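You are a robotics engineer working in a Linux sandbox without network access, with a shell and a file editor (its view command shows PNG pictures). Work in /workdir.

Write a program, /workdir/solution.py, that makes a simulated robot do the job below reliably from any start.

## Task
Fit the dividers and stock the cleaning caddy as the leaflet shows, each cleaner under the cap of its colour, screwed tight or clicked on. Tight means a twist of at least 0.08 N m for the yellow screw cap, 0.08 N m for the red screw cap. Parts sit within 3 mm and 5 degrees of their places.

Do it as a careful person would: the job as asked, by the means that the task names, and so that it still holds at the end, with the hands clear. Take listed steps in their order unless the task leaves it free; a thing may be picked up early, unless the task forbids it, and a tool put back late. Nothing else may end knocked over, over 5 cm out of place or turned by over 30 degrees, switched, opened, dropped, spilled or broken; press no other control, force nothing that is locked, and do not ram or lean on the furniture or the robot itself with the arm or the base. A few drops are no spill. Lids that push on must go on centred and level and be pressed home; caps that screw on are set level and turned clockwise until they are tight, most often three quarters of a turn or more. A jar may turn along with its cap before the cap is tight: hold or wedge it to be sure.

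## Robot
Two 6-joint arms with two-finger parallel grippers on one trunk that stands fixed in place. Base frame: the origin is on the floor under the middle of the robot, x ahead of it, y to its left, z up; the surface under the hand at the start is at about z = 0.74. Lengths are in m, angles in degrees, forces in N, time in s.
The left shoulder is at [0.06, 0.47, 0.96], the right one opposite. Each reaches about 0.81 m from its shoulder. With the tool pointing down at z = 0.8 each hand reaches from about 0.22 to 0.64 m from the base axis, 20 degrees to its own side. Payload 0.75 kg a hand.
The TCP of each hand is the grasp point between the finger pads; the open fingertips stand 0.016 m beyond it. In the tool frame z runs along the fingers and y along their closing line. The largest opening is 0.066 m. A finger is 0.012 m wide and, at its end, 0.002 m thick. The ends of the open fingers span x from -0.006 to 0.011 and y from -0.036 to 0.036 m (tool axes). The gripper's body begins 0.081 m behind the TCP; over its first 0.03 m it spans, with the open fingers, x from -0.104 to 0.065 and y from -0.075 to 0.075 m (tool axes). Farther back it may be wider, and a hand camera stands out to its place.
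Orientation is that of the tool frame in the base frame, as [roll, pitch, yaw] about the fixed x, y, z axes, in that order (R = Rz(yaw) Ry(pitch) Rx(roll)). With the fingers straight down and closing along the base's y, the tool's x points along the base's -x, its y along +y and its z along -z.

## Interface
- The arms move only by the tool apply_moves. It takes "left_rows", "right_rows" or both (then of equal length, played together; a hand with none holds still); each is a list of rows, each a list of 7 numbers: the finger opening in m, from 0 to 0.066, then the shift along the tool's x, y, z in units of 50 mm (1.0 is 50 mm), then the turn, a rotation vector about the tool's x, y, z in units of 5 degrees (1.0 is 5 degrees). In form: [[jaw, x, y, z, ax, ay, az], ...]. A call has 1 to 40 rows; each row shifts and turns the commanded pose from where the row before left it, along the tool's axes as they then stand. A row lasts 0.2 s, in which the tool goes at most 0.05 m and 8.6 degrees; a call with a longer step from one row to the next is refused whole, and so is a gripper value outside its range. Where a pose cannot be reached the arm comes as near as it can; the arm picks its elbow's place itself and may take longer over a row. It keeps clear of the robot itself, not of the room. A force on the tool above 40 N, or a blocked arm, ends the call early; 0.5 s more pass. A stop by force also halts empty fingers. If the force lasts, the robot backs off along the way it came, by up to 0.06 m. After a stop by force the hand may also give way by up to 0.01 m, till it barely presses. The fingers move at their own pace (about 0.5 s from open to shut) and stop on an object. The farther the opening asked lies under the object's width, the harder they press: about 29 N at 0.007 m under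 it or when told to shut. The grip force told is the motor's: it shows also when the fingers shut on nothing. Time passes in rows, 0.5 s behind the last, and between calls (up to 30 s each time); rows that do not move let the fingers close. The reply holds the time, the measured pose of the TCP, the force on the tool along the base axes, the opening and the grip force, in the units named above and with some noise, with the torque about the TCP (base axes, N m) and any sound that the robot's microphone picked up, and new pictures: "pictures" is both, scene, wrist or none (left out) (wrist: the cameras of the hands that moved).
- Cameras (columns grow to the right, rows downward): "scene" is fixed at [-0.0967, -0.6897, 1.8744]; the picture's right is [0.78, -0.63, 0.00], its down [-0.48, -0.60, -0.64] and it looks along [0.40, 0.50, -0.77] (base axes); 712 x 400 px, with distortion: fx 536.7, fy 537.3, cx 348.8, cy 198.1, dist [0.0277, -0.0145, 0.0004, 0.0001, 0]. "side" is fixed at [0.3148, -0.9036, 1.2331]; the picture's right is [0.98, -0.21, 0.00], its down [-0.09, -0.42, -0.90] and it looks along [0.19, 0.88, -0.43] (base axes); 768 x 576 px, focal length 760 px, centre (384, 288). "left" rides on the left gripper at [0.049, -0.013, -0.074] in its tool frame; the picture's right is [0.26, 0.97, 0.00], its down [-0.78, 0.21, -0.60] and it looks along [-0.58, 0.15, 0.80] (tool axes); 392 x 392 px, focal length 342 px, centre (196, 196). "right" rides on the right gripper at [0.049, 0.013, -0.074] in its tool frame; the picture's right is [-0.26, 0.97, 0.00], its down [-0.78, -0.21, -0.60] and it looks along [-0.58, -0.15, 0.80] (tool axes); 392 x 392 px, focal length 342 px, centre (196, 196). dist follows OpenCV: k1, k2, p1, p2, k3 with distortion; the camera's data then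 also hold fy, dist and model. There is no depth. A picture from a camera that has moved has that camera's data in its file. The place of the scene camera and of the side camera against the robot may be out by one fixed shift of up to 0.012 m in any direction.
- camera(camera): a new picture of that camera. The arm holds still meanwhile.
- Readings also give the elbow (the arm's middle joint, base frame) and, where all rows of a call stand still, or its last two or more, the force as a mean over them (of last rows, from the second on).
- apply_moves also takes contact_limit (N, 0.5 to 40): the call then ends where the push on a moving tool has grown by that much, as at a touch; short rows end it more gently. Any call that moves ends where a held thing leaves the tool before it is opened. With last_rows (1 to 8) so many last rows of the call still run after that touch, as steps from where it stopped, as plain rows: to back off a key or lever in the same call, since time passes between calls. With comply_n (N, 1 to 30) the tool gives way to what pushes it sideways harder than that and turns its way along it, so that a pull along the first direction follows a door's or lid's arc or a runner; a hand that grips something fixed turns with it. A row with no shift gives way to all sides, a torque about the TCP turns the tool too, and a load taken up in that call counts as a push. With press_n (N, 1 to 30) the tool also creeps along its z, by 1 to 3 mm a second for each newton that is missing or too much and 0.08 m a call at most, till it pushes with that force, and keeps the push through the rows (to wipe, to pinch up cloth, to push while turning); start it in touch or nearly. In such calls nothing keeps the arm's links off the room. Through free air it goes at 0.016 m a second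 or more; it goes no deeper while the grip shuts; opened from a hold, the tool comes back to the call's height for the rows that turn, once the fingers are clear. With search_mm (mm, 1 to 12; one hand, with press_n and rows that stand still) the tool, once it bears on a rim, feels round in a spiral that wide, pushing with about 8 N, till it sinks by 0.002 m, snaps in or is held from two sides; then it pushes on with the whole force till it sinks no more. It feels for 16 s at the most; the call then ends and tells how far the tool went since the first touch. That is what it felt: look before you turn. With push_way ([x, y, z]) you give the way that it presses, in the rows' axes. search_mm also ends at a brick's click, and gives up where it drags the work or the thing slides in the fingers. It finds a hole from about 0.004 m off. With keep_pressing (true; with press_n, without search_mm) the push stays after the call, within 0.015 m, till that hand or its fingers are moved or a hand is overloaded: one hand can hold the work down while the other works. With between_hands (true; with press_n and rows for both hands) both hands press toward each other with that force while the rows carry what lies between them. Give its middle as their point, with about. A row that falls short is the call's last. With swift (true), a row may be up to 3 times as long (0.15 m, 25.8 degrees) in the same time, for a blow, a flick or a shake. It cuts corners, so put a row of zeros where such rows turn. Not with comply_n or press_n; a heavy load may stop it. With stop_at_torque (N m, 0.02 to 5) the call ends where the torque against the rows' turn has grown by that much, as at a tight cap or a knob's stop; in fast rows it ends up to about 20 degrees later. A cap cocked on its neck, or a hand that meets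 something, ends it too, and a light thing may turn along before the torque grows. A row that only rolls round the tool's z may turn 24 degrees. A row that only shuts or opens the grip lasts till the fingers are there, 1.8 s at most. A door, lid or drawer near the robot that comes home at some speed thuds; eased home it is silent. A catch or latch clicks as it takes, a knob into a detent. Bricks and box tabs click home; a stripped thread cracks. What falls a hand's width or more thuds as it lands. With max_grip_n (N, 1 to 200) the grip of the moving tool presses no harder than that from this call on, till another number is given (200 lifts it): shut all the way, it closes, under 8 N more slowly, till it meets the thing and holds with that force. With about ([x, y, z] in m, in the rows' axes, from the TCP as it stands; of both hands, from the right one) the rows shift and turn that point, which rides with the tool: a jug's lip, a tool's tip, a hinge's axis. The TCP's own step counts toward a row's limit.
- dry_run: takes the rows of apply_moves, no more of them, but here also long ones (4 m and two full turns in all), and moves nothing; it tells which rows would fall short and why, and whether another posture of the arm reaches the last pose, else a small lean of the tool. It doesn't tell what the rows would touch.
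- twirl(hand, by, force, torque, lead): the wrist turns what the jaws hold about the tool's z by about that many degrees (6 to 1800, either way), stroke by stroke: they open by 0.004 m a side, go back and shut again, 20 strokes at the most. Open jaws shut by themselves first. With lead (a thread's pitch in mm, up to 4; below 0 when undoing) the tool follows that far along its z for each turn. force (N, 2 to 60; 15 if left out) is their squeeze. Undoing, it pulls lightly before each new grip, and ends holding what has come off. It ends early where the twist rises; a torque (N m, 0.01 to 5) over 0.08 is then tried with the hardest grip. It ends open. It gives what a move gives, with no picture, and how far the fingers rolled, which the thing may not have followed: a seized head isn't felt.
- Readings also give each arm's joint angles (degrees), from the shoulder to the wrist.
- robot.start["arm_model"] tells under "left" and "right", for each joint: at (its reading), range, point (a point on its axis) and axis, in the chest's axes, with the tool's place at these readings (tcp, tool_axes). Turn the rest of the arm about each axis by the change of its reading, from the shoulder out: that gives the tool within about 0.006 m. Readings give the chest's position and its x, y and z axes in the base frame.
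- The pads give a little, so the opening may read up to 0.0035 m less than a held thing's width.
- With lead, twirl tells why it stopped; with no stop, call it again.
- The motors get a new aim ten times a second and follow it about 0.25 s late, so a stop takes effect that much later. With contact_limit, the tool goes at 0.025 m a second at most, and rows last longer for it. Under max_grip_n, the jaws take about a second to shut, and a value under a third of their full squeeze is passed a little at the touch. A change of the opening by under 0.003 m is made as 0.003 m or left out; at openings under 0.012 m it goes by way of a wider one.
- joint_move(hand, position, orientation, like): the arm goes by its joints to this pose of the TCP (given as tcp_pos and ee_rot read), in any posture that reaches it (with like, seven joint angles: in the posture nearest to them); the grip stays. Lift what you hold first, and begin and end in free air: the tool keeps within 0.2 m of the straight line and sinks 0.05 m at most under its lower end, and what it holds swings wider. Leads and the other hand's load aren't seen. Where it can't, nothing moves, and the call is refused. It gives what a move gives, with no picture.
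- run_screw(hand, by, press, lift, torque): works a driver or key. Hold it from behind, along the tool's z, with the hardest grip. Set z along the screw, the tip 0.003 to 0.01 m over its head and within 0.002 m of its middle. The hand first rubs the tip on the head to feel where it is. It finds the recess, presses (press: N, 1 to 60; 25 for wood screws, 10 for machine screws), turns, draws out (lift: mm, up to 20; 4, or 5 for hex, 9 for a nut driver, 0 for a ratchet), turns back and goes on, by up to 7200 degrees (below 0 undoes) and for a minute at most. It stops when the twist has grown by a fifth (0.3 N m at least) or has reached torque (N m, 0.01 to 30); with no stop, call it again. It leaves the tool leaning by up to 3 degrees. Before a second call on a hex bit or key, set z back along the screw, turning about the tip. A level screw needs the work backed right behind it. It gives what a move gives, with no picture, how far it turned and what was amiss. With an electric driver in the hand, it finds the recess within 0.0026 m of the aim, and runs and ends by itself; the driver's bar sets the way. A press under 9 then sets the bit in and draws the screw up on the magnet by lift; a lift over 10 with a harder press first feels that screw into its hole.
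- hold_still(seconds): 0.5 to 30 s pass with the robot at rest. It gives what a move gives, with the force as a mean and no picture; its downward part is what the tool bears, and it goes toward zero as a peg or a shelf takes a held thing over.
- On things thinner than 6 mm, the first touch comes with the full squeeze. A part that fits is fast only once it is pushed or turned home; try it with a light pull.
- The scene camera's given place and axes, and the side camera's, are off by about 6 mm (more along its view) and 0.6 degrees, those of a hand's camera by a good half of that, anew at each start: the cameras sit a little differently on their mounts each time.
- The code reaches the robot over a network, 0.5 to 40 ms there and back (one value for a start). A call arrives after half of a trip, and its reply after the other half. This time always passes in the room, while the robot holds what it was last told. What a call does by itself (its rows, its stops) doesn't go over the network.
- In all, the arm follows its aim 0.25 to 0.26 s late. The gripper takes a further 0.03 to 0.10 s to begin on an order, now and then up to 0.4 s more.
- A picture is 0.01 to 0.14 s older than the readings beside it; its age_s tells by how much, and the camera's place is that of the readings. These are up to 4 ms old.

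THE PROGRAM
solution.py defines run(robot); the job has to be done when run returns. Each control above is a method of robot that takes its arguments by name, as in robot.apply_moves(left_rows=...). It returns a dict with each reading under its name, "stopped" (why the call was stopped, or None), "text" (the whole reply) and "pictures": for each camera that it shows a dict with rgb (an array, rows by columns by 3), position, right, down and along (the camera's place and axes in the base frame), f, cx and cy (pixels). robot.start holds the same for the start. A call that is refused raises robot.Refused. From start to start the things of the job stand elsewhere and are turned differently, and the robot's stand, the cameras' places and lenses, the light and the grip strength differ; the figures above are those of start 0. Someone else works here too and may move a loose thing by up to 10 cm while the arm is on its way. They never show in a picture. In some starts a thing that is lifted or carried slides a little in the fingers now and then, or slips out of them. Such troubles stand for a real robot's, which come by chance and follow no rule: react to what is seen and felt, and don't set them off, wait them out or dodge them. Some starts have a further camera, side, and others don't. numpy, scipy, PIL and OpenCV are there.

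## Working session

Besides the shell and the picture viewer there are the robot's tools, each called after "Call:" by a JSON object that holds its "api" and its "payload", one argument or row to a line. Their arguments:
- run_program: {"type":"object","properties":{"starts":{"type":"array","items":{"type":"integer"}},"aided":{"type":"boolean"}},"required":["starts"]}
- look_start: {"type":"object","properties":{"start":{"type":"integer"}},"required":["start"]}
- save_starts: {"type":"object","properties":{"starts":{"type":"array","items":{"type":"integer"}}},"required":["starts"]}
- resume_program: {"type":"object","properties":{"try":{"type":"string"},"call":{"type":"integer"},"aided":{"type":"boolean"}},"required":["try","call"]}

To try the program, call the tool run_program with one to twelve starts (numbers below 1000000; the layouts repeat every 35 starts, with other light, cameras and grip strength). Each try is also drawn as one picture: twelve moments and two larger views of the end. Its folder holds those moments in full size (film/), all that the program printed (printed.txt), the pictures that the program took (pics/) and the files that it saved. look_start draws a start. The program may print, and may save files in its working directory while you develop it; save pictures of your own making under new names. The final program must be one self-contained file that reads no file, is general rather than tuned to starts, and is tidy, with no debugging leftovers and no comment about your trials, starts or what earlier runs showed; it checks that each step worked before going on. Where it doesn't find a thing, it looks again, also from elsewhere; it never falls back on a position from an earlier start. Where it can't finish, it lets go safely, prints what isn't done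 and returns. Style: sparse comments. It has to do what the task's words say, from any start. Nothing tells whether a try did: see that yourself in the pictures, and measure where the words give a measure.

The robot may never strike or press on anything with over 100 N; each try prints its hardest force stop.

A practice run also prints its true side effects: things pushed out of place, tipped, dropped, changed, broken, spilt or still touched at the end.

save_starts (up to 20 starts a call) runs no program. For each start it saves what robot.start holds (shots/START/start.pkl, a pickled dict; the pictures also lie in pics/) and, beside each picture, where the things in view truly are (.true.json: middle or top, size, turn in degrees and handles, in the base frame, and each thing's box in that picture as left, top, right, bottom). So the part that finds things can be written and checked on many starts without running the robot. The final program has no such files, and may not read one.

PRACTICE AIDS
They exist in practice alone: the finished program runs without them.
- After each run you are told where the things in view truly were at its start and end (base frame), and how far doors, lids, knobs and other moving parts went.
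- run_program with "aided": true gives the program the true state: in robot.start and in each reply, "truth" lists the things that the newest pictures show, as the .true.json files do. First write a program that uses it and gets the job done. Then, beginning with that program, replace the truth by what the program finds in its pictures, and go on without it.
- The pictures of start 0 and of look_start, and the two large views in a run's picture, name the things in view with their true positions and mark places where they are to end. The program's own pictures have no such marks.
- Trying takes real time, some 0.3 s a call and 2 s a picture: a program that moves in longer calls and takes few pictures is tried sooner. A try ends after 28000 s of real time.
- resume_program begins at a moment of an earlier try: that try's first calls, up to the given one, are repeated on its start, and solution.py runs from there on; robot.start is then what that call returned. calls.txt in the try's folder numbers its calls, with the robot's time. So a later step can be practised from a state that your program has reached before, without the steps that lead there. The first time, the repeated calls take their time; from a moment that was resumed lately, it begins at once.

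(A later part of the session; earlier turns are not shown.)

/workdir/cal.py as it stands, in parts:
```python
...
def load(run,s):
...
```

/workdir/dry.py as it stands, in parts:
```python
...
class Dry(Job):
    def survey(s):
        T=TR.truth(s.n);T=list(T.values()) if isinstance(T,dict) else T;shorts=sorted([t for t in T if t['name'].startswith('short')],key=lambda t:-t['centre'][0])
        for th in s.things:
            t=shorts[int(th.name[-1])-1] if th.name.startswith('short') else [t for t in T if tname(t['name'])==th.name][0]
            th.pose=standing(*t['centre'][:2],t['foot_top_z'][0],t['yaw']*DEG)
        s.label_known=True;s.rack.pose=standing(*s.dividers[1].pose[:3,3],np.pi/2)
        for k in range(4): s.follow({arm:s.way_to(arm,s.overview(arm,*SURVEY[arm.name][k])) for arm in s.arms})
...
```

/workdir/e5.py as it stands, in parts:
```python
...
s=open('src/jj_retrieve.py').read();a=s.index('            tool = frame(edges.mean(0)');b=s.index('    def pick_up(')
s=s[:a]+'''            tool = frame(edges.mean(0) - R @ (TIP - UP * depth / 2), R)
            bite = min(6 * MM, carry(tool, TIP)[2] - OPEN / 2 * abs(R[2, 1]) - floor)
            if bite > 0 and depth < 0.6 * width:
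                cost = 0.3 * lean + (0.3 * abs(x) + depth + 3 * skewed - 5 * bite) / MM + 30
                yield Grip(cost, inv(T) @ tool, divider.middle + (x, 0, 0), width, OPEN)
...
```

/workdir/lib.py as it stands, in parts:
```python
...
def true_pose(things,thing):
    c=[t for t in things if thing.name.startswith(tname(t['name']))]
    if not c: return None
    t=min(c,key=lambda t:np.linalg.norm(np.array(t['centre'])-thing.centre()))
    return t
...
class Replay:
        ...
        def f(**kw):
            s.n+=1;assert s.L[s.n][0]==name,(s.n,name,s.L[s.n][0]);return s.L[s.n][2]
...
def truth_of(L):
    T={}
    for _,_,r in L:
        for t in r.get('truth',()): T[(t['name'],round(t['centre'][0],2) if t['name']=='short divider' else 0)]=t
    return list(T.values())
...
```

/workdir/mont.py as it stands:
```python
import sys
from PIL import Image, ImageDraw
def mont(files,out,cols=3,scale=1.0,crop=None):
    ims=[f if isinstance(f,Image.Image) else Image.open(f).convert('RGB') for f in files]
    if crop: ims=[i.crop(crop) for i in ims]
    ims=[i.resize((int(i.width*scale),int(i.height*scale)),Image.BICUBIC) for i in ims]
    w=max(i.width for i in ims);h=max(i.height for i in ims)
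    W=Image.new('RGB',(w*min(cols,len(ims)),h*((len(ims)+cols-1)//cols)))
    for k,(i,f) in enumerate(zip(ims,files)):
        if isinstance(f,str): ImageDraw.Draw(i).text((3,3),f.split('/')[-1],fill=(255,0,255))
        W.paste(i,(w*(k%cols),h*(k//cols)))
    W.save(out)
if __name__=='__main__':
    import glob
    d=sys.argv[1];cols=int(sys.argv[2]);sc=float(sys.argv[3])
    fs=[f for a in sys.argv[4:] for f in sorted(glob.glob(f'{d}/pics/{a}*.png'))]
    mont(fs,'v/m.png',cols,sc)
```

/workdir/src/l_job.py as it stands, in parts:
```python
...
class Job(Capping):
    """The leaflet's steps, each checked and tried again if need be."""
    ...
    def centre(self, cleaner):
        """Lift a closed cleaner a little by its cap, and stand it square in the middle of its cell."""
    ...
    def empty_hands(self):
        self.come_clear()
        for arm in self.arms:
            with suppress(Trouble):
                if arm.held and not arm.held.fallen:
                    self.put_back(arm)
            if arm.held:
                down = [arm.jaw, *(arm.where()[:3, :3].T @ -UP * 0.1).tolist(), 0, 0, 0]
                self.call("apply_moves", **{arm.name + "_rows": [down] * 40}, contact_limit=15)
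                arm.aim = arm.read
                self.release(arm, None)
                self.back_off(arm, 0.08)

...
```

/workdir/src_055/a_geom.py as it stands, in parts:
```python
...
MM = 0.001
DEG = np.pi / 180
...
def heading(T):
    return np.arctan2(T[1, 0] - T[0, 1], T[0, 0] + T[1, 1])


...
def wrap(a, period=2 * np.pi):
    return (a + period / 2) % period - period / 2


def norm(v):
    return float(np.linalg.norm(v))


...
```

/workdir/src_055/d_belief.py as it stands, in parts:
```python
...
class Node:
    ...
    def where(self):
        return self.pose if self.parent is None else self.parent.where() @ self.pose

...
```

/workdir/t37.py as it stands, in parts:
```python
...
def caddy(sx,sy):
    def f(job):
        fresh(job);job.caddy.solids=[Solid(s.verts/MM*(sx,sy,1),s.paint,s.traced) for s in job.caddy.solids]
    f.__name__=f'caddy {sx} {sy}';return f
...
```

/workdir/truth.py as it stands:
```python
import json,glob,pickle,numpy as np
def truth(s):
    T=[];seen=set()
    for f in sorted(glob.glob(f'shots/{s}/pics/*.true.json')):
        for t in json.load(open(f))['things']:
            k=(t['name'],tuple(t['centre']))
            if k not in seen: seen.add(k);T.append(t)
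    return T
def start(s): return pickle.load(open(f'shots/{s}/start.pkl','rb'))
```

Call:
{"api": "run_program", "payload": {
  "starts": [6013,6016,6019,6018,6020,6011],
  "aided": true
}}

```text
start 6013: the program ran to its end; ended at 67 s after 42 calls; force stops 0; side effects: none; picture: runs/057_start6013/film.png
truly, at the start (base frame, m): cleaning caddy middle [0.555, -0.136, 0.771], turned 171.0 degrees; long divider middle [0.668, 0.17, 0.772], turned -90.0 degrees; short divider middle [0.628, 0.17, 0.772], turned -90.0 degrees; short divider middle [0.588, 0.17, 0.772], turned -90.0 degrees; yellow bottle middle [0.492, -0.455, 0.8], turned -90.0 degrees; blue can middle [0.492, -0.295, 0.807], turned -90.0 degrees; orange can middle [0.588, -0.375, 0.807], turned -90.0 degrees; green shaker middle [0.588, -0.455, 0.792], turned -90.0 degrees; purple shaker middle [0.588, -0.295, 0.792], turned -90.0 degrees; red bottle middle [0.492, -0.375, 0.8], turned -90.0 degrees; yellow screw cap middle [0.446, 0.161, 0.753], turned -63.0 degrees; blue spray cap middle [0.526, 0.092, 0.76], turned -90.0 degrees; orange spray cap middle [0.433, 0.337, 0.756], turned -58.0 degrees; green shaker lid middle [0.526, 0.17, 0.751], turned -90.0 degrees; purple shaker lid middle [0.448, 0.092, 0.751], turned -90.0 degrees; red screw cap middle [0.526, 0.248, 0.753], turned -90.0 degrees
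truly, at the end (base frame, m): cleaning caddy middle [0.3, 0.029, 0.771], turned -91.0 degrees; long divider middle [0.668, 0.17, 0.772], turned -90.0 degrees; short divider middle [0.628, 0.17, 0.772], turned -90.0 degrees; short divider middle [0.588, 0.17, 0.772], turned -90.0 degrees; yellow bottle middle [0.492, -0.455, 0.8], turned -90.0 degrees; blue can middle [0.492, -0.295, 0.807], turned -90.0 degrees; orange can middle [0.588, -0.375, 0.807], turned -90.0 degrees; green shaker middle [0.588, -0.455, 0.792], turned -90.0 degrees; purple shaker middle [0.588, -0.295, 0.792], turned -90.0 degrees; red bottle middle [0.492, -0.375, 0.8], turned -90.0 degrees; yellow screw cap middle [0.446, 0.161, 0.753], turned -63.0 degrees; blue spray cap middle [0.526, 0.092, 0.76], turned -90.0 degrees; orange spray cap middle [0.433, 0.337, 0.756], turned -58.0 degrees; green shaker lid middle [0.526, 0.17, 0.751], turned -90.0 degrees; purple shaker lid middle [0.448, 0.092, 0.751], turned -90.0 degrees; red screw cap middle [0.526, 0.248, 0.753], turned -90.0 degrees
{}

start 6016: the program ran to its end; ended at 69 s after 58 calls; force stops 0; side effects: none; picture: runs/057_start6016/film.png
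truly, at the start (base frame, m): cleaning caddy middle [0.448, -0.124, 0.771], turned -172.0 degrees; long divider middle [0.668, 0.17, 0.772], turned -90.0 degrees; short divider middle [0.628, 0.17, 0.772], turned -90.0 degrees; short divider middle [0.588, 0.17, 0.772], turned -90.0 degrees; yellow bottle middle [0.482, -0.45, 0.8], turned -89.0 degrees; blue can middle [0.481, -0.29, 0.807], turned -89.0 degrees; orange can middle [0.577, -0.369, 0.807], turned -89.0 degrees; green shaker middle [0.578, -0.449, 0.792], turned -89.0 degrees; purple shaker middle [0.577, -0.289, 0.792], turned -89.0 degrees; red bottle middle [0.481, -0.37, 0.8], turned -89.0 degrees; yellow screw cap middle [0.429, 0.341, 0.749], turned -66.0 degrees; blue spray cap middle [0.526, 0.092, 0.76], turned -90.0 degrees; orange spray cap middle [0.452, 0.193, 0.76], turned 179.0 degrees; green shaker lid middle [0.526, 0.17, 0.751], turned -90.0 degrees; purple shaker lid middle [0.448, 0.092, 0.751], turned -90.0 degrees; red screw cap middle [0.526, 0.248, 0.753], turned -90.0 degrees
truly, at the end (base frame, m): cleaning caddy middle [0.295, 0.034, 0.771], turned -90.0 degrees; long divider middle [0.668, 0.17, 0.772], turned -90.0 degrees; short divider middle [0.628, 0.17, 0.772], turned -90.0 degrees; short divider middle [0.588, 0.17, 0.772], turned -90.0 degrees; yellow bottle middle [0.482, -0.45, 0.8], turned -89.0 degrees; blue can middle [0.481, -0.29, 0.807], turned -89.0 degrees; orange can middle [0.577, -0.369, 0.807], turned -89.0 degrees; green shaker middle [0.578, -0.449, 0.792], turned -89.0 degrees; purple shaker middle [0.577, -0.289, 0.792], turned -89.0 degrees; red bottle middle [0.481, -0.37, 0.8], turned -89.0 degrees; yellow screw cap middle [0.429, 0.341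, 0.749], turned -66.0 degrees; blue spray cap middle [0.526, 0.092, 0.76], turned -90.0 degrees; orange spray cap middle [0.452, 0.193, 0.76], turned 179.0 degrees; green shaker lid middle [0.526, 0.17, 0.751], turned -90.0 degrees; purple shaker lid middle [0.448, 0.092, 0.751], turned -90.0 degrees; red screw cap middle [0.526, 0.248, 0.753], turned -90.0 degrees
{'the caddy is not where it was': 1}

start 6019: the program ran to its end; ended at 72 s after 57 calls; force stops 0; side effects: none; picture: runs/057_start6019/film.png
truly, at the start (base frame, m): cleaning caddy middle [0.485, -0.114, 0.771], turned -169.0 degrees; long divider middle [0.668, 0.17, 0.772], turned -90.0 degrees; short divider middle [0.628, 0.17, 0.772], turned -90.0 degrees; short divider middle [0.588, 0.17, 0.772], turned -90.0 degrees; yellow bottle middle [0.492, -0.455, 0.8], turned -90.0 degrees; blue can middle [0.492, -0.295, 0.807], turned -90.0 degrees; orange can middle [0.588, -0.375, 0.807], turned -90.0 degrees; green shaker middle [0.588, -0.455, 0.792], turned -90.0 degrees; purple shaker middle [0.588, -0.295, 0.792], turned -90.0 degrees; red bottle middle [0.492, -0.375, 0.8], turned -90.0 degrees; yellow screw cap middle [0.448, 0.17, 0.753], turned -90.0 degrees; blue spray cap middle [0.526, 0.092, 0.76], turned -90.0 degrees; orange spray cap middle [0.447, 0.338, 0.756], turned 36.0 degrees; green shaker lid middle [0.526, 0.17, 0.751], turned -90.0 degrees; purple shaker lid middle [0.448, 0.092, 0.751], turned -90.0 degrees; red screw cap middle [0.526, 0.248, 0.753], turned -90.0 degrees
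truly, at the end (base frame, m): cleaning caddy middle [0.296, 0.032, 0.771], turned -90.0 degrees; long divider middle [0.668, 0.17, 0.772], turned -90.0 degrees; short divider middle [0.628, 0.17, 0.772], turned -90.0 degrees; short divider middle [0.588, 0.17, 0.772], turned -90.0 degrees; yellow bottle middle [0.492, -0.455, 0.8], turned -90.0 degrees; blue can middle [0.492, -0.295, 0.807], turned -90.0 degrees; orange can middle [0.588, -0.375, 0.807], turned -90.0 degrees; green shaker middle [0.588, -0.455, 0.792], turned -90.0 degrees; purple shaker middle [0.588, -0.295, 0.792], turned -90.0 degrees; red bottle middle [0.492, -0.375, 0.8], turned -90.0 degrees; yellow screw cap middle [0.448, 0.17, 0.753], turned -90.0 degrees; blue spray cap middle [0.526, 0.092, 0.76], turned -90.0 degrees; orange spray cap middle [0.447, 0.338, 0.756], turned 36.0 degrees; green shaker lid middle [0.526, 0.17, 0.751], turned -90.0 degrees; purple shaker lid middle [0.448, 0.092, 0.751], turned -90.0 degrees; red screw cap middle [0.526, 0.248, 0.753], turned -90.0 degrees
{'the caddy is not where it was': 1}

start 6018: the program ran to its end; ended at 75 s after 58 calls; force stops 0; side effects: none; picture: runs/057_start6018/film.png
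truly, at the start (base frame, m): cleaning caddy middle [0.491, -0.093, 0.771], turned 155.0 degrees; long divider middle [0.668, 0.17, 0.772], turned -90.0 degrees; short divider middle [0.628, 0.17, 0.772], turned -90.0 degrees; short divider middle [0.588, 0.17, 0.772], turned -90.0 degrees; yellow bottle middle [0.492, -0.455, 0.8], turned -90.0 degrees; blue can middle [0.492, -0.295, 0.807], turned -90.0 degrees; orange can middle [0.588, -0.375, 0.807], turned -90.0 degrees; green shaker middle [0.588, -0.455, 0.792], turned -90.0 degrees; purple shaker middle [0.588, -0.295, 0.792], turned -90.0 degrees; red bottle middle [0.492, -0.375, 0.8], turned -90.0 degrees; yellow screw cap middle [0.448, 0.17, 0.753], turned -90.0 degrees; blue spray cap middle [0.526, 0.092, 0.76], turned -90.0 degrees; orange spray cap middle [0.448, 0.248, 0.76], turned -90.0 degrees; green shaker lid middle [0.526, 0.17, 0.751], turned -90.0 degrees; purple shaker lid middle [0.448, 0.092, 0.751], turned -90.0 degrees; red screw cap middle [0.526, 0.248, 0.753], turned -90.0 degrees
truly, at the end (base frame, m): cleaning caddy middle [0.294, 0.035, 0.771], turned -90.0 degrees; long divider middle [0.668, 0.17, 0.772], turned -90.0 degrees; short divider middle [0.628, 0.17, 0.772], turned -90.0 degrees; short divider middle [0.588, 0.17, 0.772], turned -90.0 degrees; yellow bottle middle [0.492, -0.455, 0.8], turned -90.0 degrees; blue can middle [0.492, -0.295, 0.807], turned -90.0 degrees; orange can middle [0.588, -0.375, 0.807], turned -90.0 degrees; green shaker middle [0.588, -0.455, 0.792], turned -90.0 degrees; purple shaker middle [0.588, -0.295, 0.792], turned -90.0 degrees; red bottle middle [0.492, -0.375, 0.8], turned -90.0 degrees; yellow screw cap middle [0.448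, 0.17, 0.753], turned -90.0 degrees; blue spray cap middle [0.526, 0.092, 0.76], turned -90.0 degrees; orange spray cap middle [0.448, 0.248, 0.76], turned -90.0 degrees; green shaker lid middle [0.526, 0.17, 0.751], turned -90.0 degrees; purple shaker lid middle [0.448, 0.092, 0.751], turned -90.0 degrees; red screw cap middle [0.526, 0.248, 0.753], turned -90.0 degrees
{'the caddy is not where it was': 1}

start 6020: the program ran to its end; ended at 75 s after 62 calls; force stops 0; side effects: none; picture: runs/057_start6020/film.png
truly, at the start (base frame, m): cleaning caddy middle [0.539, -0.099, 0.771], turned 0.0 degrees; long divider middle [0.668, 0.17, 0.772], turned -90.0 degrees; short divider middle [0.628, 0.17, 0.772], turned -90.0 degrees; short divider middle [0.588, 0.17, 0.772], turned -90.0 degrees; yellow bottle middle [0.492, -0.455, 0.8], turned -90.0 degrees; blue can middle [0.492, -0.295, 0.807], turned -90.0 degrees; orange can middle [0.588, -0.375, 0.807], turned -90.0 degrees; green shaker middle [0.588, -0.455, 0.792], turned -90.0 degrees; purple shaker middle [0.588, -0.295, 0.792], turned -90.0 degrees; red bottle middle [0.492, -0.375, 0.8], turned -90.0 degrees; yellow screw cap middle [0.448, 0.17, 0.753], turned -90.0 degrees; blue spray cap middle [0.526, 0.092, 0.76], turned -90.0 degrees; orange spray cap middle [0.435, 0.338, 0.756], turned -67.0 degrees; green shaker lid middle [0.526, 0.17, 0.751], turned -90.0 degrees; purple shaker lid middle [0.448, 0.092, 0.751], turned -90.0 degrees; red screw cap middle [0.526, 0.248, 0.753], turned -90.0 degrees
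truly, at the end (base frame, m): cleaning caddy middle [0.299, 0.026, 0.771], turned -90.0 degrees; long divider middle [0.668, 0.17, 0.772], turned -90.0 degrees; short divider middle [0.628, 0.17, 0.772], turned -90.0 degrees; short divider middle [0.588, 0.17, 0.772], turned -90.0 degrees; yellow bottle middle [0.492, -0.455, 0.8], turned -90.0 degrees; blue can middle [0.492, -0.295, 0.807], turned -90.0 degrees; orange can middle [0.588, -0.375, 0.807], turned -90.0 degrees; green shaker middle [0.588, -0.455, 0.792], turned -90.0 degrees; purple shaker middle [0.588, -0.295, 0.792], turned -90.0 degrees; red bottle middle [0.492, -0.375, 0.8], turned -90.0 degrees; yellow screw cap middle [0.448, 0.17, 0.753], turned -90.0 degrees; blue spray cap middle [0.526, 0.092, 0.76], turned -90.0 degrees; orange spray cap middle [0.435, 0.338, 0.756], turned -67.0 degrees; green shaker lid middle [0.526, 0.17, 0.751], turned -90.0 degrees; purple shaker lid middle [0.448, 0.092, 0.751], turned -90.0 degrees; red screw cap middle [0.526, 0.248, 0.753], turned -90.0 degrees
{'stopped on the way: stopped in row 10 (right hand): the held ': 1}

start 6011: the program ran to its end; ended at 76 s after 59 calls; force stops 0; side effects: none; picture: runs/057_start6011/film.png
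truly, at the start (base frame, m): cleaning caddy middle [0.553, -0.112, 0.771], turned -14.0 degrees; long divider middle [0.668, 0.17, 0.772], turned -90.0 degrees; short divider middle [0.628, 0.17, 0.772], turned -90.0 degrees; short divider middle [0.588, 0.17, 0.772], turned -90.0 degrees; yellow bottle middle [0.492, -0.455, 0.8], turned -90.0 degrees; blue can middle [0.492, -0.295, 0.807], turned -90.0 degrees; orange can middle [0.588, -0.375, 0.807], turned -90.0 degrees; green shaker middle [0.588, -0.455, 0.792], turned -90.0 degrees; purple shaker middle [0.588, -0.295, 0.792], turned -90.0 degrees; red bottle middle [0.492, -0.375, 0.8], turned -90.0 degrees; yellow screw cap middle [0.451, 0.337, 0.749], turned 144.0 degrees; blue spray cap middle [0.526, 0.092, 0.76], turned -90.0 degrees; orange spray cap middle [0.448, 0.23, 0.76], turned -94.0 degrees; green shaker lid middle [0.526, 0.17, 0.751], turned -90.0 degrees; purple shaker lid middle [0.448, 0.092, 0.751], turned -90.0 degrees; red screw cap middle [0.526, 0.248, 0.753], turned -90.0 degrees
truly, at the end (base frame, m): cleaning caddy middle [0.297, 0.028, 0.771], turned -90.0 degrees; long divider middle [0.668, 0.17, 0.772], turned -90.0 degrees; short divider middle [0.628, 0.17, 0.772], turned -90.0 degrees; short divider middle [0.588, 0.17, 0.772], turned -90.0 degrees; yellow bottle middle [0.492, -0.455, 0.8], turned -90.0 degrees; blue can middle [0.492, -0.295, 0.807], turned -90.0 degrees; orange can middle [0.588, -0.375, 0.807], turned -90.0 degrees; green shaker middle [0.588, -0.455, 0.792], turned -90.0 degrees; purple shaker middle [0.588, -0.295, 0.792], turned -90.0 degrees; red bottle middle [0.492, -0.375, 0.8], turned -90.0 degrees; yellow screw cap middle [0.451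, 0.337, 0.749], turned 144.0 degrees; blue spray cap middle [0.526, 0.092, 0.76], turned -90.0 degrees; orange spray cap middle [0.448, 0.23, 0.76], turned -94.0 degrees; green shaker lid middle [0.526, 0.17, 0.751], turned -90.0 degrees; purple shaker lid middle [0.448, 0.092, 0.751], turned -90.0 degrees; red screw cap middle [0.526, 0.248, 0.753], turned -90.0 degrees
{}
```

```bash
cd /workdir && for s in 6013 6016 6019 6018 6020 6011; do echo == $s; grep -E "label|TRUE|trouble" runs/057_start$s/full.txt | cut -c1-170; done
```

```text
== 6013
   label left -1 shown 1.00 teal 0.66 white 0.14
   label left -1 shown 1.00 teal 0.66 white 0.14
   label right 1 shown 1.00 teal 0.51 white 0.02
== 6016
   label left 1 shown 0.39 teal 0.00 white 1.00
   label left 1 shown 0.39 teal 0.00 white 1.00
trouble: the caddy is not where it was
      TRUE cleaning caddy [0.448, -0.124, 0.771] yaw=-172.0 tilt=0 foot_top_z=[0.74, 0.802]
   label right 1 shown 1.00 teal 0.00 white 0.92
   label right 1 shown 1.00 teal 0.49 white 0.05
== 6019
   label right 1 shown 1.00 teal 0.00 white 0.95
   label right 1 shown 1.00 teal 0.00 white 0.95
trouble: the caddy is not where it was
      TRUE cleaning caddy [0.485, -0.114, 0.771] yaw=-169.0 tilt=0 foot_top_z=[0.74, 0.802]
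   label right 1 shown 1.00 teal 0.00 white 0.95
   label right 1 shown 1.00 teal 0.59 white 0.04
== 6018
   label right 1 shown 1.00 teal 0.00 white 0.71
   label right 1 shown 1.00 teal 0.00 white 0.71
trouble: the caddy is not where it was
      TRUE cleaning caddy [0.547, -0.109, 0.771] yaw=155.0 tilt=0 foot_top_z=[0.74, 0.802]
   label right -1 shown 1.00 teal 0.00 white 0.79
   label right 1 shown 1.00 teal 0.38 white 0.06
== 6020
   label left -1 shown 1.00 teal 0.00 white 0.93
   label left -1 shown 1.00 teal 0.00 white 0.93
trouble: stopped on the way: stopped in row 10 (right hand): the held thing left the tool; the commanded pose is now the measured one
      TRUE cleaning caddy [0.465, -0.078, 0.771] yaw=0.0 tilt=0 foot_top_z=[0.74, 0.802]
   label right 1 shown 1.00 teal 0.65 white 0.19
   label right 1 shown 1.00 teal 0.55 white 0.04
== 6011
   label right 1 shown 1.00 teal 0.61 white 0.22
   label right 1 shown 1.00 teal 0.61 white 0.22
   label right 1 shown 1.00 teal 0.60 white 0.03
```

```bash
cd /workdir && head -40 runs/057_start6016/full.txt | cut -c1-220; ls runs/057_start6016/ runs/057_start6016/ov; cat ov.py; python3 ov.py 057_start6016 4 0.8 2 3 5 6 8 9 11 12 15 26 28 30
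```

```text
=== checkpoint 000 call 0
[1] 2s 5  l [0.4038, 0.1738, 1.0227] w0.066 g0.1 F[-4.1, 3.3, -2.8] r [0.4062, -0.362, 1.0218] w0.066 g0.2 F[-3.4, -1.8, -1.9]  
[4] 4s 9  l [0.3325, 0.3159, 1.026] w0.066 g0.1 F[3.1, -1.3, 1.8] r [0.437, -0.4222, 1.0203] w0.066 g0.0 F[-3.4, -0.3, -0.5]  
[7] 6s 7  l [0.3066, 0.1107, 1.0215] w0.066 g0.1 F[-3.2, 4.7, -0.9] r [0.3816, -0.1735, 1.0244] w0.066 g0.1 F[-2.8, -3.5, -1.4]  
[10] 8s 9  l [0.5503, 0.3409, 0.9664] w0.066 g0.1 F[-3.7, 0.4, -0.2] r [0.338, -0.0642, 0.9962] w0.066 g0.1 F[-2.5, -3.5, -0.9]  
   [12] left sees short_divi:0.88 long_divid:0.88
   [12] right sees 
   [12] left sees orange_cap:1.00 green_cap:0.94 purple_cap:0.97 blue_cap:1.00 short_divi:0.88 long_divid:0.98
   [12] right sees yellow_bot:0.87 red_bottle:0.90 blue_can:0.69 orange_can:0.88 green_shak:0.95 purple_sha:0.94
   [12] left sees purple_cap:0.95 blue_cap:1.00 green_cap:0.95 short_divi:0.94 long_divid:0.95
   label left 1 shown 0.39 teal 0.00 white 1.00
   [12] right sees red_bottle:1.00 blue_can:0.82 orange_can:0.88 long_divid:0.91 caddy:0.24
   [12] left sees orange_cap:1.00 green_cap:0.92 blue_cap:1.00 short_divi:0.88 short_divi:0.86 long_divid:0.88 caddy:0.34
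   [12] right sees purple_cap:0.94 purple_sha:1.00 long_divid:1.00 caddy:0.25
   [12] left sees short_divi:0.88 long_divid:0.86
   [12] right sees 
   [12] left sees orange_cap:1.00 green_cap:0.94 purple_cap:0.97 blue_cap:1.00 short_divi:0.85 long_divid:0.98
   [12] right sees yellow_bot:0.89 red_bottle:0.91 blue_can:0.69 orange_can:0.88 green_shak:0.97 purple_sha:0.94
   [12] left sees purple_cap:0.95 blue_cap:1.00 green_cap:0.95 short_divi:0.94 long_divid:0.95
   label left 1 shown 0.39 teal 0.00 white 1.00
   [12] right sees red_bottle:1.00 blue_can:0.84 orange_can:0.93 caddy:0.34
   [12] left sees orange_cap:1.00 green_cap:0.92 blue_cap:1.00 short_divi:0.88 short_divi:0.86 long_divid:0.88 caddy:0.34
   [12] right sees purple_cap:0.94 purple_sha:1.00 long_divid:1.00 caddy:0.24
=== prepare caddy True call 12
=== checkpoint 012 call 12
[13] 18s 15  l [0.2959, 0.3412, 1.002] w0.066 g0.2 F[2.6, -2.5, 0.7]  
[14] 21s 12  r [0.4177, -0.1645, 0.841] w0.066 g0.0 F[0.2, 0.7, 1.6]  
   [15] right sees purple_cap:1.00 blue_cap:0.90 caddy:0.22
trouble: the caddy is not where it was
      TRUE cleaning caddy [0.448, -0.124, 0.771] yaw=-172.0 tilt=0 foot_top_z=[0.74, 0.802]
[17] 22s 1  l [0.2954, 0.3409, 1.0016] w0.066 g0.0 F[2.8, -1.6, 0.3]  
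[18] 24s 3  l [0.2956, 0.3397, 1.036] w0.066 g0.1 F[0.6, 0.5, -2.6]  
        miss [  0.03  -1.18   4.63  -0.70  -0.43   0.17] sag [ -0.22  -0.63   0.88   0.12  -0.44  -0.25]
[19] 24s joint_move  l [0.2957, 0.34, 1.0345] w0.066 g0.1 F[-1.3, 0.9, -1.0]  
[20] 25s 1  l [0.2956, 0.3399, 1.0344] w0.066 g0.1 F[-0.5, 1.2, -0.1]  
[21] 26s 1  r [0.4177, -0.1645, 0.8408] w0.066 g0.2 F[0.1, 0.2, 2.0]  
[22] 27s 5  r [0.4183, -0.1639, 0.9014] w0.066 g0.1 F[0.6, 0.7, -1.9]  
        miss [  1.10   0.44   0.50   0.16  -0.27  -0.01] sag [  0.09  -0.26   0.25  -0.03   0.09   0.29]
[23] 28s joint_move  r [0.4184, -0.1642, 0.9002] w0.066 g0.1 F[-1.1, -0.6, 0.4]  
[24] 29s 1  r [0.4182, -0.1644, 0.8999] w0.066 g0.1 F[0.9, 0.6, 0.9]  
runs/057_start6016/:
calls.txt
ck_000.pkl
ck_012.pkl
film
film.png
full.txt
log_0000.pkl
ov
pics
printed.txt
solution.py

runs/057_start6016/ov:
012l.jpg
012r.jpg
015r.jpg
026r.jpg
028r.jpg
031r.jpg
039l.jpg
041l.jpg
046l.jpg
047r.jpg
050r.jpg
import sys,glob
from mont import mont
d=glob.glob('runs/'+sys.argv[1]+'*')[0];cols=int(sys.argv[2]);sc=float(sys.argv[3])
fs=[]
for a in sys.argv[4:]:
    if '-' in a:
        lo,hi=map(int,a.split('-'));fs+=[f for f in sorted(glob.glob(d+'/ov/*.jpg')) if lo<=int(f.split('/')[-1][:3])<=hi]
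    else: fs+=glob.glob(f'{d}/ov/{int(a):03d}*.jpg')
mont(fs,'v/m.png',cols,sc)
```

View /workdir/v/m.png

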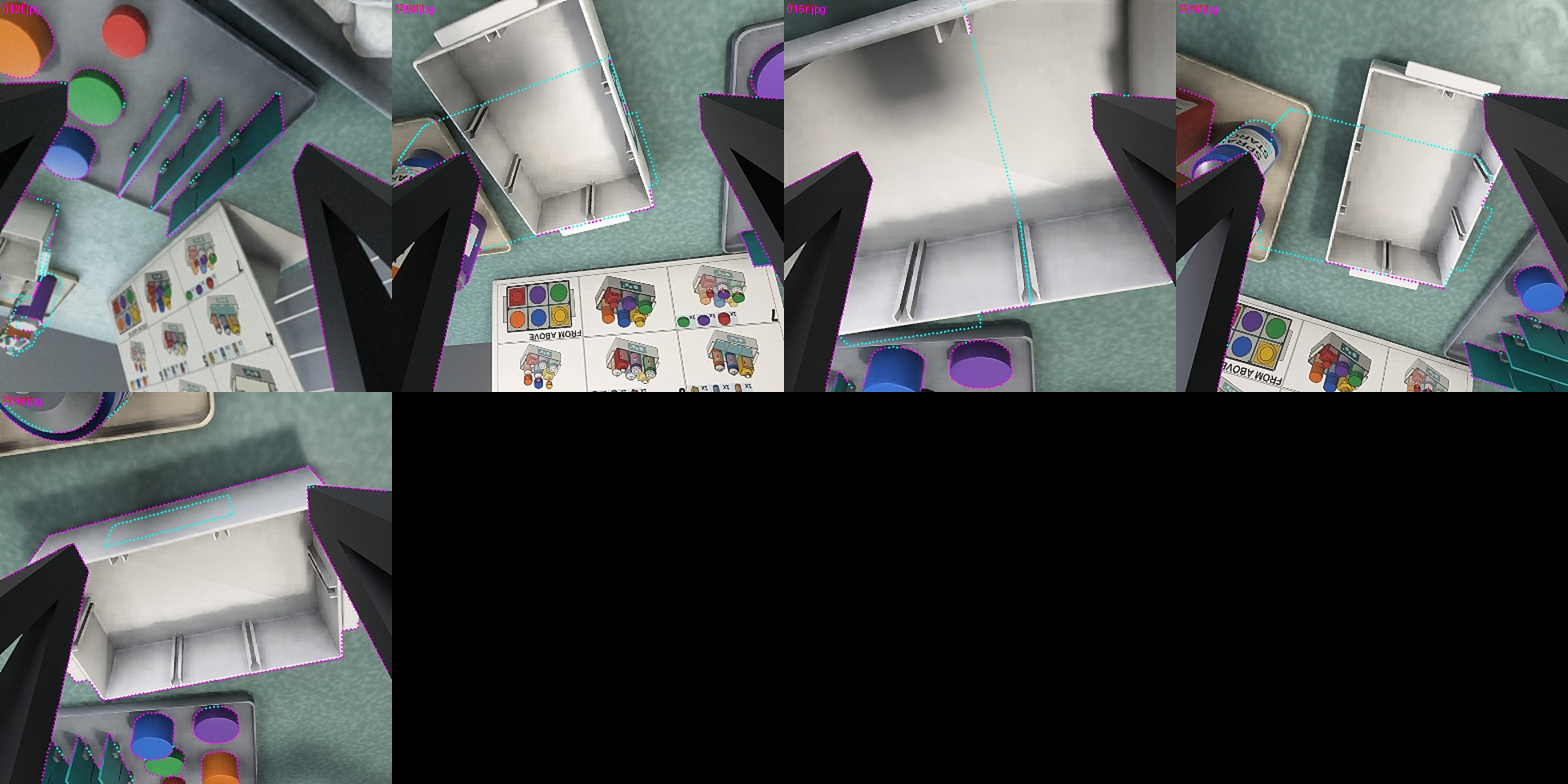

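```bash
cd /workdir; cat t26.py; sed -n 1,200p lib.py | cut -c1-200; grep -c "caddy is not where" runs/0{35,37,38,45,52,55}_*/printed.txt | grep -v ":0"; ls runs/*/log_0000.pkl | wc -l
```

```text
# python3 t26.py RUNDIR : survey replay with overlays of every study
from lib import *
from PIL import ImageDraw
L=load_log(sys.argv[1]);job=Job(Replay(L));DEBUG='-v' in sys.argv;ims=[]
T=truth_of(L[:13])
_st=Job.study
def study(s,arm,pic,wanted):
    sh=_st(s,arm,pic,wanted)
    print(len(ims),arm.name[0],' '.join(f"{t.name[:2]}{t.name.split()[-1][:3]}:{v:.2f}" for t,v in sh.items()),'\n      err',arm.errors[:6]/DEG,arm.errors[6:12]/U,arm.errors[12:]/U, 'caddy',(s.caddy.centre()-true_pose(T,s.caddy)['centre'])/MM if s.caddy.pose is not None else None)
    im=overlay(s,arm,pic,1.0);ImageDraw.Draw(im).text((3,3),str(len(ims)),fill=(255,0,0));ims.append(np.array(im));return sh
Job.study=study
job.survey()
for k in (0,1): Image.fromarray(np.vstack([np.hstack(ims[8*k+j:8*k+8:2]) for j in (0,1)])).save(f'v/m{k}.png')
import glob,pickle,time,sys
import os
for _f in sorted(glob.glob('/workdir/'+os.environ.get('SRC','src')+'/*.py')): exec(compile(open(_f).read(),_f,'exec'))
import truth as TR
from PIL import Image
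from mont import mont
np.set_printoptions(suppress=True,linewidth=200,formatter={'float':lambda x:'%6.2f'%x})
U=np.repeat([MM,DEG],3)
def tname(n):
    w=n.split()
    if n=='cleaning caddy': return 'caddy'
    if w[-1] in('cap','lid'): return w[0]+' cap'
    return n
def true_pose(things,thing):
    c=[t for t in things if thing.name.startswith(tname(t['name']))]
    if not c: return None
    t=min(c,key=lambda t:np.linalg.norm(np.array(t['centre'])-thing.centre()))
    return t
def errs(sc,things):
    for th in sc.known():
        t=true_pose(things,th)
        if t is None: continue
        per={'caddy':np.pi,'divider':np.pi,'bottle':np.pi/2}.get(th.kind)
        print('   %-16s'%th.name,(th.centre()-t['centre'])/MM,'%5.1f'%(wrap(heading(th.where())-t['yaw']*DEG,per)/DEG if per else 0),'sd',np.sqrt(np.diag(sc.belief.P)[th.slots])/U)
def overlay(sc,arm,pic,scale=1.5,things=None):
    im=cv2.resize(pic.rgb,None,fx=scale,fy=scale,interpolation=cv2.INTER_CUBIC);C=arm.camera.where()
    arm.fingers.solids=finger_shapes(round(arm.width,4),True)
    for th in (things or sc.known())+[arm.fingers]:
        if th.pose is None: continue
        o=Outline(pic,th,inv(C)@th.where(),sc.pieces(C,th))
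        if len(o.uv)==0: continue
        off,w=o.search(pic,3);good=((abs(off)<1.1)&(w>.08)).any(1)
        for uv,g in zip(o.uv,good): cv2.circle(im,tuple(int(x) for x in ((uv+.5)*scale-.5)*8),8,(255,0,255) if g else (0,255,255),-1,8,3)
    return Image.fromarray(im)
class Replay:
    Refused=KeyError
    def __init__(s,L): s.L=L;s.start=L[0][2];s.n=0
    def __getattr__(s,name):
        def f(**kw):
            s.n+=1;assert s.L[s.n][0]==name,(s.n,name,s.L[s.n][0]);return s.L[s.n][2]
        return f
def load_log(d): return sum((pickle.load(open(f,'rb')) for f in sorted(glob.glob(d+'/log*.pkl'))),[])
def truth_of(L):
    T={}
    for _,_,r in L:
        for t in r.get('truth',()): T[(t['name'],round(t['centre'][0],2) if t['name']=='short divider' else 0)]=t
    return list(T.values())
class _U(pickle.Unpickler):
    def persistent_load(s,n): return globals().get(n)
def load_ck(path): return _U(open('/workdir/runs/'+path,'rb')).load()
def load_at(run,n): return _U(open(f'/workdir/v/at_{run}_{n}.pkl','rb')).load()
runs/037_start3010/printed.txt:1
runs/045_start5007/printed.txt:1
runs/055_start6013/printed.txt:1
runs/055_start6016/printed.txt:1
runs/055_start6019/printed.txt:1
66
```

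```bash
cd /workdir && nproc && cat > t67.py <<'E'
# survey replay over all logs: where the caddy was found, with merit details
exec(open('lib.py').read())
import io,contextlib
from multiprocessing import Pool
_find=Job.find
def find(s,arm,pic,thing):
    global DEBUG
    DEBUG=thing is s.caddy
    out=io.StringIO()
    with contextlib.redirect_stdout(out): r=_find(s,arm,pic,thing)
    if DEBUG and r:
        t=true_pose(s.T,thing);l=max(out.getvalue().strip().split('\n'),key=lambda l:float(l.split('merit')[1].split()[0]))
        s.notes.append('%s %s err %.0f/%.0f'%(arm.name[0],l[l.index('share'):-6],norm(thing.centre()-t['centre'])/MM,wrap(heading(thing.where())-t['yaw']*DEG,np.pi)/DEG))
    DEBUG=False
    return r
Job.find=find
def one(f):
    try:
        L=pickle.load(open(f,'rb'))
        if len(L)<13 or [x[0] for x in L[1:4]]!=['apply_moves','camera','camera'] or L[0][2]['t']>1: return
        job=Job(Replay(L));job.T=truth_of(L[:13]);job.notes=[]
        with contextlib.redirect_stdout(io.StringIO()): job.survey()
        t=true_pose(job.T,job.caddy)
        bad=[th.name for th in job.things if th.pose is None or true_pose(job.T,th) and norm(th.centre()-true_pose(job.T,th)['centre'])>0.02]
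        return '%s %s lab %d yaw %.0f %s'%(f.split('/')[1],list(dict.fromkeys(job.notes)),job.label_known,wrap(heading(job.caddy.where())-t['yaw']*DEG)/DEG,bad)
    except Exception as e: return f+' '+repr(e)
fs={f.split('start')[1]:f for f in sorted(glob.glob('runs/*/log_0000.pkl'))}
fs=[f for f in fs.values() if not sys.argv[1:] or any(a in f for a in sys.argv[1:])]
with Pool(4) as p:
    for r in p.imap(one,fs):
        if r: print(r,flush=True)
E
timeout 550 python3 t67.py
```

```text
2
029_start43 ['r share 0.84 n 182 shown 1.00 fill 1.00 merit 0.84 err 14/-1', 'r share 0.85 n 203 shown 1.00 fill 1.00 merit 0.85 err 10/-1'] lab 1 yaw -0 []
030_start46 ['l share 0.85 n 104 shown 0.81 fill 1.00 merit 0.85 err 13/-1', 'r share 0.98 n 133 shown 0.58 fill 1.00 merit 0.64 err 7/-1'] lab 1 yaw -1 []
030_start50 ['r share 0.90 n 166 shown 0.95 fill 1.00 merit 0.90 err 8/0', 'r share 0.95 n 166 shown 0.95 fill 1.00 merit 0.95 err 11/0'] lab 0 yaw 0 []
031_start47 ['l share 0.91 n 115 shown 0.79 fill 1.00 merit 0.91 err 6/1', 'l share 0.90 n 115 shown 0.79 fill 1.00 merit 0.90 err 11/1'] lab 1 yaw 0 []
031_start55 ['l share 0.71 n 115 shown 0.88 fill 1.00 merit 0.71 err 3/0', 'l share 0.71 n 115 shown 0.88 fill 1.00 merit 0.71 err 9/-0'] lab 1 yaw 0 []
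032_start48 ['l share 0.74 n 117 shown 0.86 fill 1.00 merit 0.74 err 21/-2', 'l share 0.75 n 117 shown 0.86 fill 1.00 merit 0.75 err 5/-0'] lab 1 yaw -0 []
036_start60 ['r share 1.00 n 177 shown 1.00 fill 1.00 merit 1.00 err 8/-1', 'r share 0.99 n 177 shown 1.00 fill 1.00 merit 0.99 err 11/0'] lab 0 yaw -180 []
036_start1005 ['l share 0.97 n 102 shown 0.70 fill 1.00 merit 0.97 err 12/-2', 'l share 0.97 n 101 shown 0.70 fill 1.00 merit 0.97 err 4/-0'] lab 1 yaw 0 []
036_start2029 ['r share 0.94 n 176 shown 0.98 fill 1.00 merit 0.94 err 6/1', 'r share 0.93 n 176 shown 0.98 fill 1.00 merit 0.93 err 7/0'] lab 0 yaw -180 []
040_start4001 ['l share 0.78 n 107 shown 0.84 fill 1.00 merit 0.78 err 12/-1', 'l share 0.77 n 106 shown 0.84 fill 1.00 merit 0.77 err 11/-1'] lab 1 yaw -1 []
041_start4002 ['l share 0.83 n 112 shown 0.72 fill 1.00 merit 0.83 err 7/0', 'l share 0.83 n 112 shown 0.72 fill 1.00 merit 0.83 err 9/1'] lab 1 yaw 0 []
041_start4003 ['l share 0.62 n 117 shown 0.87 fill 1.00 merit 0.62 err 18/-2', 'l share 0.63 n 118 shown 0.87 fill 1.00 merit 0.63 err 5/-0'] lab 1 yaw -1 ['yellow cap']
043_start4004 ['l share 0.94 n 112 shown 0.76 fill 1.00 merit 0.94 err 13/2', 'l share 0.95 n 112 shown 0.76 fill 1.00 merit 0.95 err 4/0'] lab 1 yaw 1 []
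044_start4005 ['r share 1.00 n 153 shown 0.91 fill 1.00 merit 1.00 err 11/1', 'r share 1.00 n 152 shown 0.91 fill 1.00 merit 1.00 err 12/0'] lab 0 yaw 0 []
043_start4006 ['r share 0.98 n 164 shown 1.00 fill 1.00 merit 0.98 err 4/-0', 'r share 0.98 n 165 shown 1.00 fill 1.00 merit 0.98 err 8/-1'] lab 1 yaw -0 ['yellow bottle']
043_start4007 ['l share 0.87 n 121 shown 0.85 fill 1.00 merit 0.87 err 5/-0', 'l share 0.88 n 122 shown 0.85 fill 1.00 merit 0.88 err 8/-1'] lab 1 yaw -1 []
044_start4008 ['r share 0.96 n 160 shown 0.86 fill 1.00 merit 0.96 err 2/1'] lab 1 yaw 1 []
044_start4009 ['r share 0.95 n 202 shown 0.97 fill 1.00 merit 0.95 err 4/1', 'r share 0.95 n 203 shown 0.97 fill 1.00 merit 0.95 err 3/0'] lab 0 yaw 0 []
044_start4011 ['l share 0.88 n 139 shown 0.94 fill 1.00 merit 0.88 err 15/-1', 'l share 0.88 n 139 shown 0.94 fill 1.00 merit 0.88 err 11/-1'] lab 1 yaw 1 []
044_start4012 ['l share 0.75 n 120 shown 0.91 fill 1.00 merit 0.75 err 4/-0', 'l share 0.75 n 120 shown 0.91 fill 1.00 merit 0.75 err 12/1'] lab 1 yaw 0 []
046_start4013 ['l share 0.83 n 108 shown 0.81 fill 1.00 merit 0.83 err 2/-0', 'l share 0.83 n 109 shown 0.81 fill 1.00 merit 0.83 err 5/0'] lab 1 yaw 0 []
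046_start4014 ['l share 0.70 n 163 shown 0.86 fill 1.00 merit 0.70 err 12/-1', 'l share 0.70 n 163 shown 0.86 fill 1.00 merit 0.70 err 10/-1'] lab 1 yaw -0 []
046_start4015 ['r share 0.94 n 171 shown 1.00 fill 1.00 merit 0.94 err 8/-1', 'r share 0.94 n 171 shown 1.00 fill 1.00 merit 0.94 err 11/0'] lab 0 yaw -180 []
046_start4016 ['r share 0.93 n 135 shown 0.59 fill 1.00 merit 0.67 err 5/0', 'r share 0.93 n 135 shown 0.59 fill 1.00 merit 0.66 err 7/0'] lab 1 yaw -1 []
047_start4017 ['r share 0.84 n 186 shown 0.94 fill 1.00 merit 0.84 err 6/0', 'r share 0.85 n 186 shown 0.94 fill 1.00 merit 0.85 err 6/0'] lab 1 yaw 0 []
047_start4018 ['r share 0.81 n 198 shown 1.00 fill 1.00 merit 0.81 err 7/1', 'r share 0.81 n 198 shown 1.00 fill 1.00 merit 0.81 err 5/0'] lab 1 yaw 0 []
047_start4019 ['r share 0.85 n 179 shown 0.96 fill 1.00 merit 0.85 err 2/0', 'r share 0.85 n 179 shown 0.96 fill 1.00 merit 0.85 err 1/0'] lab 0 yaw 180 []
047_start4020 ['l share 0.82 n 126 shown 0.74 fill 1.00 merit 0.82 err 13/1', 'l share 0.80 n 125 shown 0.74 fill 1.00 merit 0.80 err 13/1'] lab 1 yaw 0 []
047_start4021 ['r share 0.89 n 188 shown 0.96 fill 1.00 merit 0.89 err 5/-0', 'r share 0.88 n 189 shown 0.96 fill 1.00 merit 0.88 err 10/-1'] lab 0 yaw 180 []
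047_start4022 ['l share 0.92 n 112 shown 0.73 fill 1.00 merit 0.92 err 9/1', 'l share 0.91 n 112 shown 0.73 fill 1.00 merit 0.91 err 7/0'] lab 1 yaw 1 []
047_start4023 ['l share 0.86 n 117 shown 0.83 fill 1.00 merit 0.86 err 8/-0', 'l share 0.86 n 117 shown 0.83 fill 1.00 merit 0.86 err 9/-0'] lab 1 yaw 0 []
047_start4024 ['r share 0.96 n 181 shown 0.99 fill 1.00 merit 0.96 err 5/0'] lab 0 yaw -180 []
047_start4031 ['r share 0.80 n 222 shown 0.95 fill 1.00 merit 0.80 err 11/1', 'r share 0.81 n 222 shown 0.95 fill 1.00 merit 0.81 err 12/1'] lab 1 yaw 1 []
047_start4036 ['l share 0.72 n 112 shown 0.89 fill 1.00 merit 0.72 err 12/-1', 'l share 0.75 n 112 shown 0.89 fill 1.00 merit 0.75 err 11/-1'] lab 1 yaw -1 []
047_start4040 ['r share 1.00 n 150 shown 0.94 fill 1.00 merit 1.00 err 11/1', 'r share 1.00 n 149 shown 0.94 fill 1.00 merit 1.00 err 13/0'] lab 0 yaw 0 []
047_start4045 ['l share 0.61 n 117 shown 0.88 fill 1.00 merit 0.61 err 5/-0', 'l share 0.59 n 117 shown 0.88 fill 1.00 merit 0.59 err 13/-1'] lab 1 yaw 0 []
048_start4050 ['r share 0.86 n 174 shown 1.00 fill 1.00 merit 0.86 err 9/-1', 'r share 0.86 n 171 shown 1.00 fill 1.00 merit 0.86 err 13/0'] lab 0 yaw -180 []
048_start4051 ['r share 0.94 n 139 shown 0.59 fill 1.00 merit 0.68 err 4/0', 'r share 0.96 n 139 shown 0.59 fill 1.00 merit 0.69 err 5/0'] lab 1 yaw -0 []
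049_start4052 ['l share 0.78 n 107 shown 0.78 fill 1.00 merit 0.78 err 3/0', 'l share 0.77 n 107 shown 0.78 fill 1.00 merit 0.77 err 2/-0'] lab 1 yaw 0 []
051_start4053 ['r share 0.90 n 197 shown 1.00 fill 1.00 merit 0.90 err 6/1', 'r share 0.91 n 196 shown 1.00 fill 1.00 merit 0.91 err 4/0'] lab 1 yaw 0 []
049_start4054 ['l share 0.91 n 106 shown 0.63 fill 1.00 merit 0.81 err 15/-1', 'l share 0.91 n 106 shown 0.63 fill 1.00 merit 0.81 err 18/-1'] lab 1 yaw -0 []
051_start4066 ['r share 0.75 n 228 shown 0.95 fill 1.00 merit 0.75 err 10/1', 'r share 0.75 n 228 shown 0.95 fill 1.00 merit 0.75 err 11/1'] lab 1 yaw 1 []
050_start4055 ['l share 0.76 n 114 shown 0.69 fill 1.00 merit 0.76 err 11/1', 'l share 0.77 n 115 shown 0.68 fill 1.00 merit 0.77 err 15/1'] lab 1 yaw 0 []
050_start4056 ['r share 0.89 n 192 shown 0.97 fill 1.00 merit 0.89 err 7/-0', 'r share 0.89 n 193 shown 0.97 fill 1.00 merit 0.89 err 8/-0'] lab 0 yaw 180 ['yellow cap']
051_start4057 ['l share 0.93 n 122 shown 0.82 fill 1.00 merit 0.93 err 10/1', 'l share 0.93 n 123 shown 0.82 fill 1.00 merit 0.93 err 5/-0'] lab 1 yaw 0 []
054_start4070 ['l share 0.78 n 122 shown 0.84 fill 1.00 merit 0.78 err 10/1', 'l share 0.77 n 122 shown 0.84 fill 1.00 merit 0.77 err 1/-0'] lab 1 yaw 0 []
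054_start4071 ['r share 0.98 n 122 shown 0.56 fill 1.00 merit 0.53 err 9/-1', 'r share 0.98 n 123 shown 0.56 fill 1.00 merit 0.53 err 5/-1'] lab 1 yaw -1 []
054_start4072 ['l share 0.84 n 116 shown 0.76 fill 1.00 merit 0.84 err 4/0', 'l share 0.84 n 116 shown 0.76 fill 1.00 merit 0.84 err 10/1'] lab 1 yaw 0 []
057_start6018 ['l share 0.88 n 107 shown 0.77 fill 1.00 merit 0.88 err 7/-0', 'l share 0.86 n 107 shown 0.77 fill 1.00 merit 0.86 err 9/-0'] lab 1 yaw 0 []
057_start6020 ['l share 0.74 n 112 shown 0.80 fill 1.00 merit 0.74 err 14/1', 'l share 0.73 n 112 shown 0.80 fill 1.00 merit 0.73 err 17/1'] lab 1 yaw 0 []
057_start6011 ['r share 0.97 n 143 shown 0.61 fill 1.00 merit 0.79 err 3/0', 'r share 0.97 n 143 shown 0.61 fill 1.00 merit 0.79 err 6/0'] lab 1 yaw -1 []
057_start6013 ['r share 0.89 n 195 shown 1.00 fill 1.00 merit 0.89 err 6/1', 'r share 0.89 n 195 shown 1.00 fill 1.00 merit 0.89 err 5/0'] lab 1 yaw 0 []
057_start6016 ['l share 0.44 n 114 shown 0.68 fill 1.00 merit 0.44 err 55/89', 'l share 0.44 n 113 shown 0.68 fill 1.00 merit 0.44 err 55/89'] lab 1 yaw -90 ['caddy']
057_start6019 ['l share 0.55 n 106 shown 0.71 fill 1.00 merit 0.55 err 54/-90', 'l share 0.54 n 106 shown 0.71 fill 1.00 merit 0.54 err 55/-90'] lab 1 yaw -90 ['caddy']
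```

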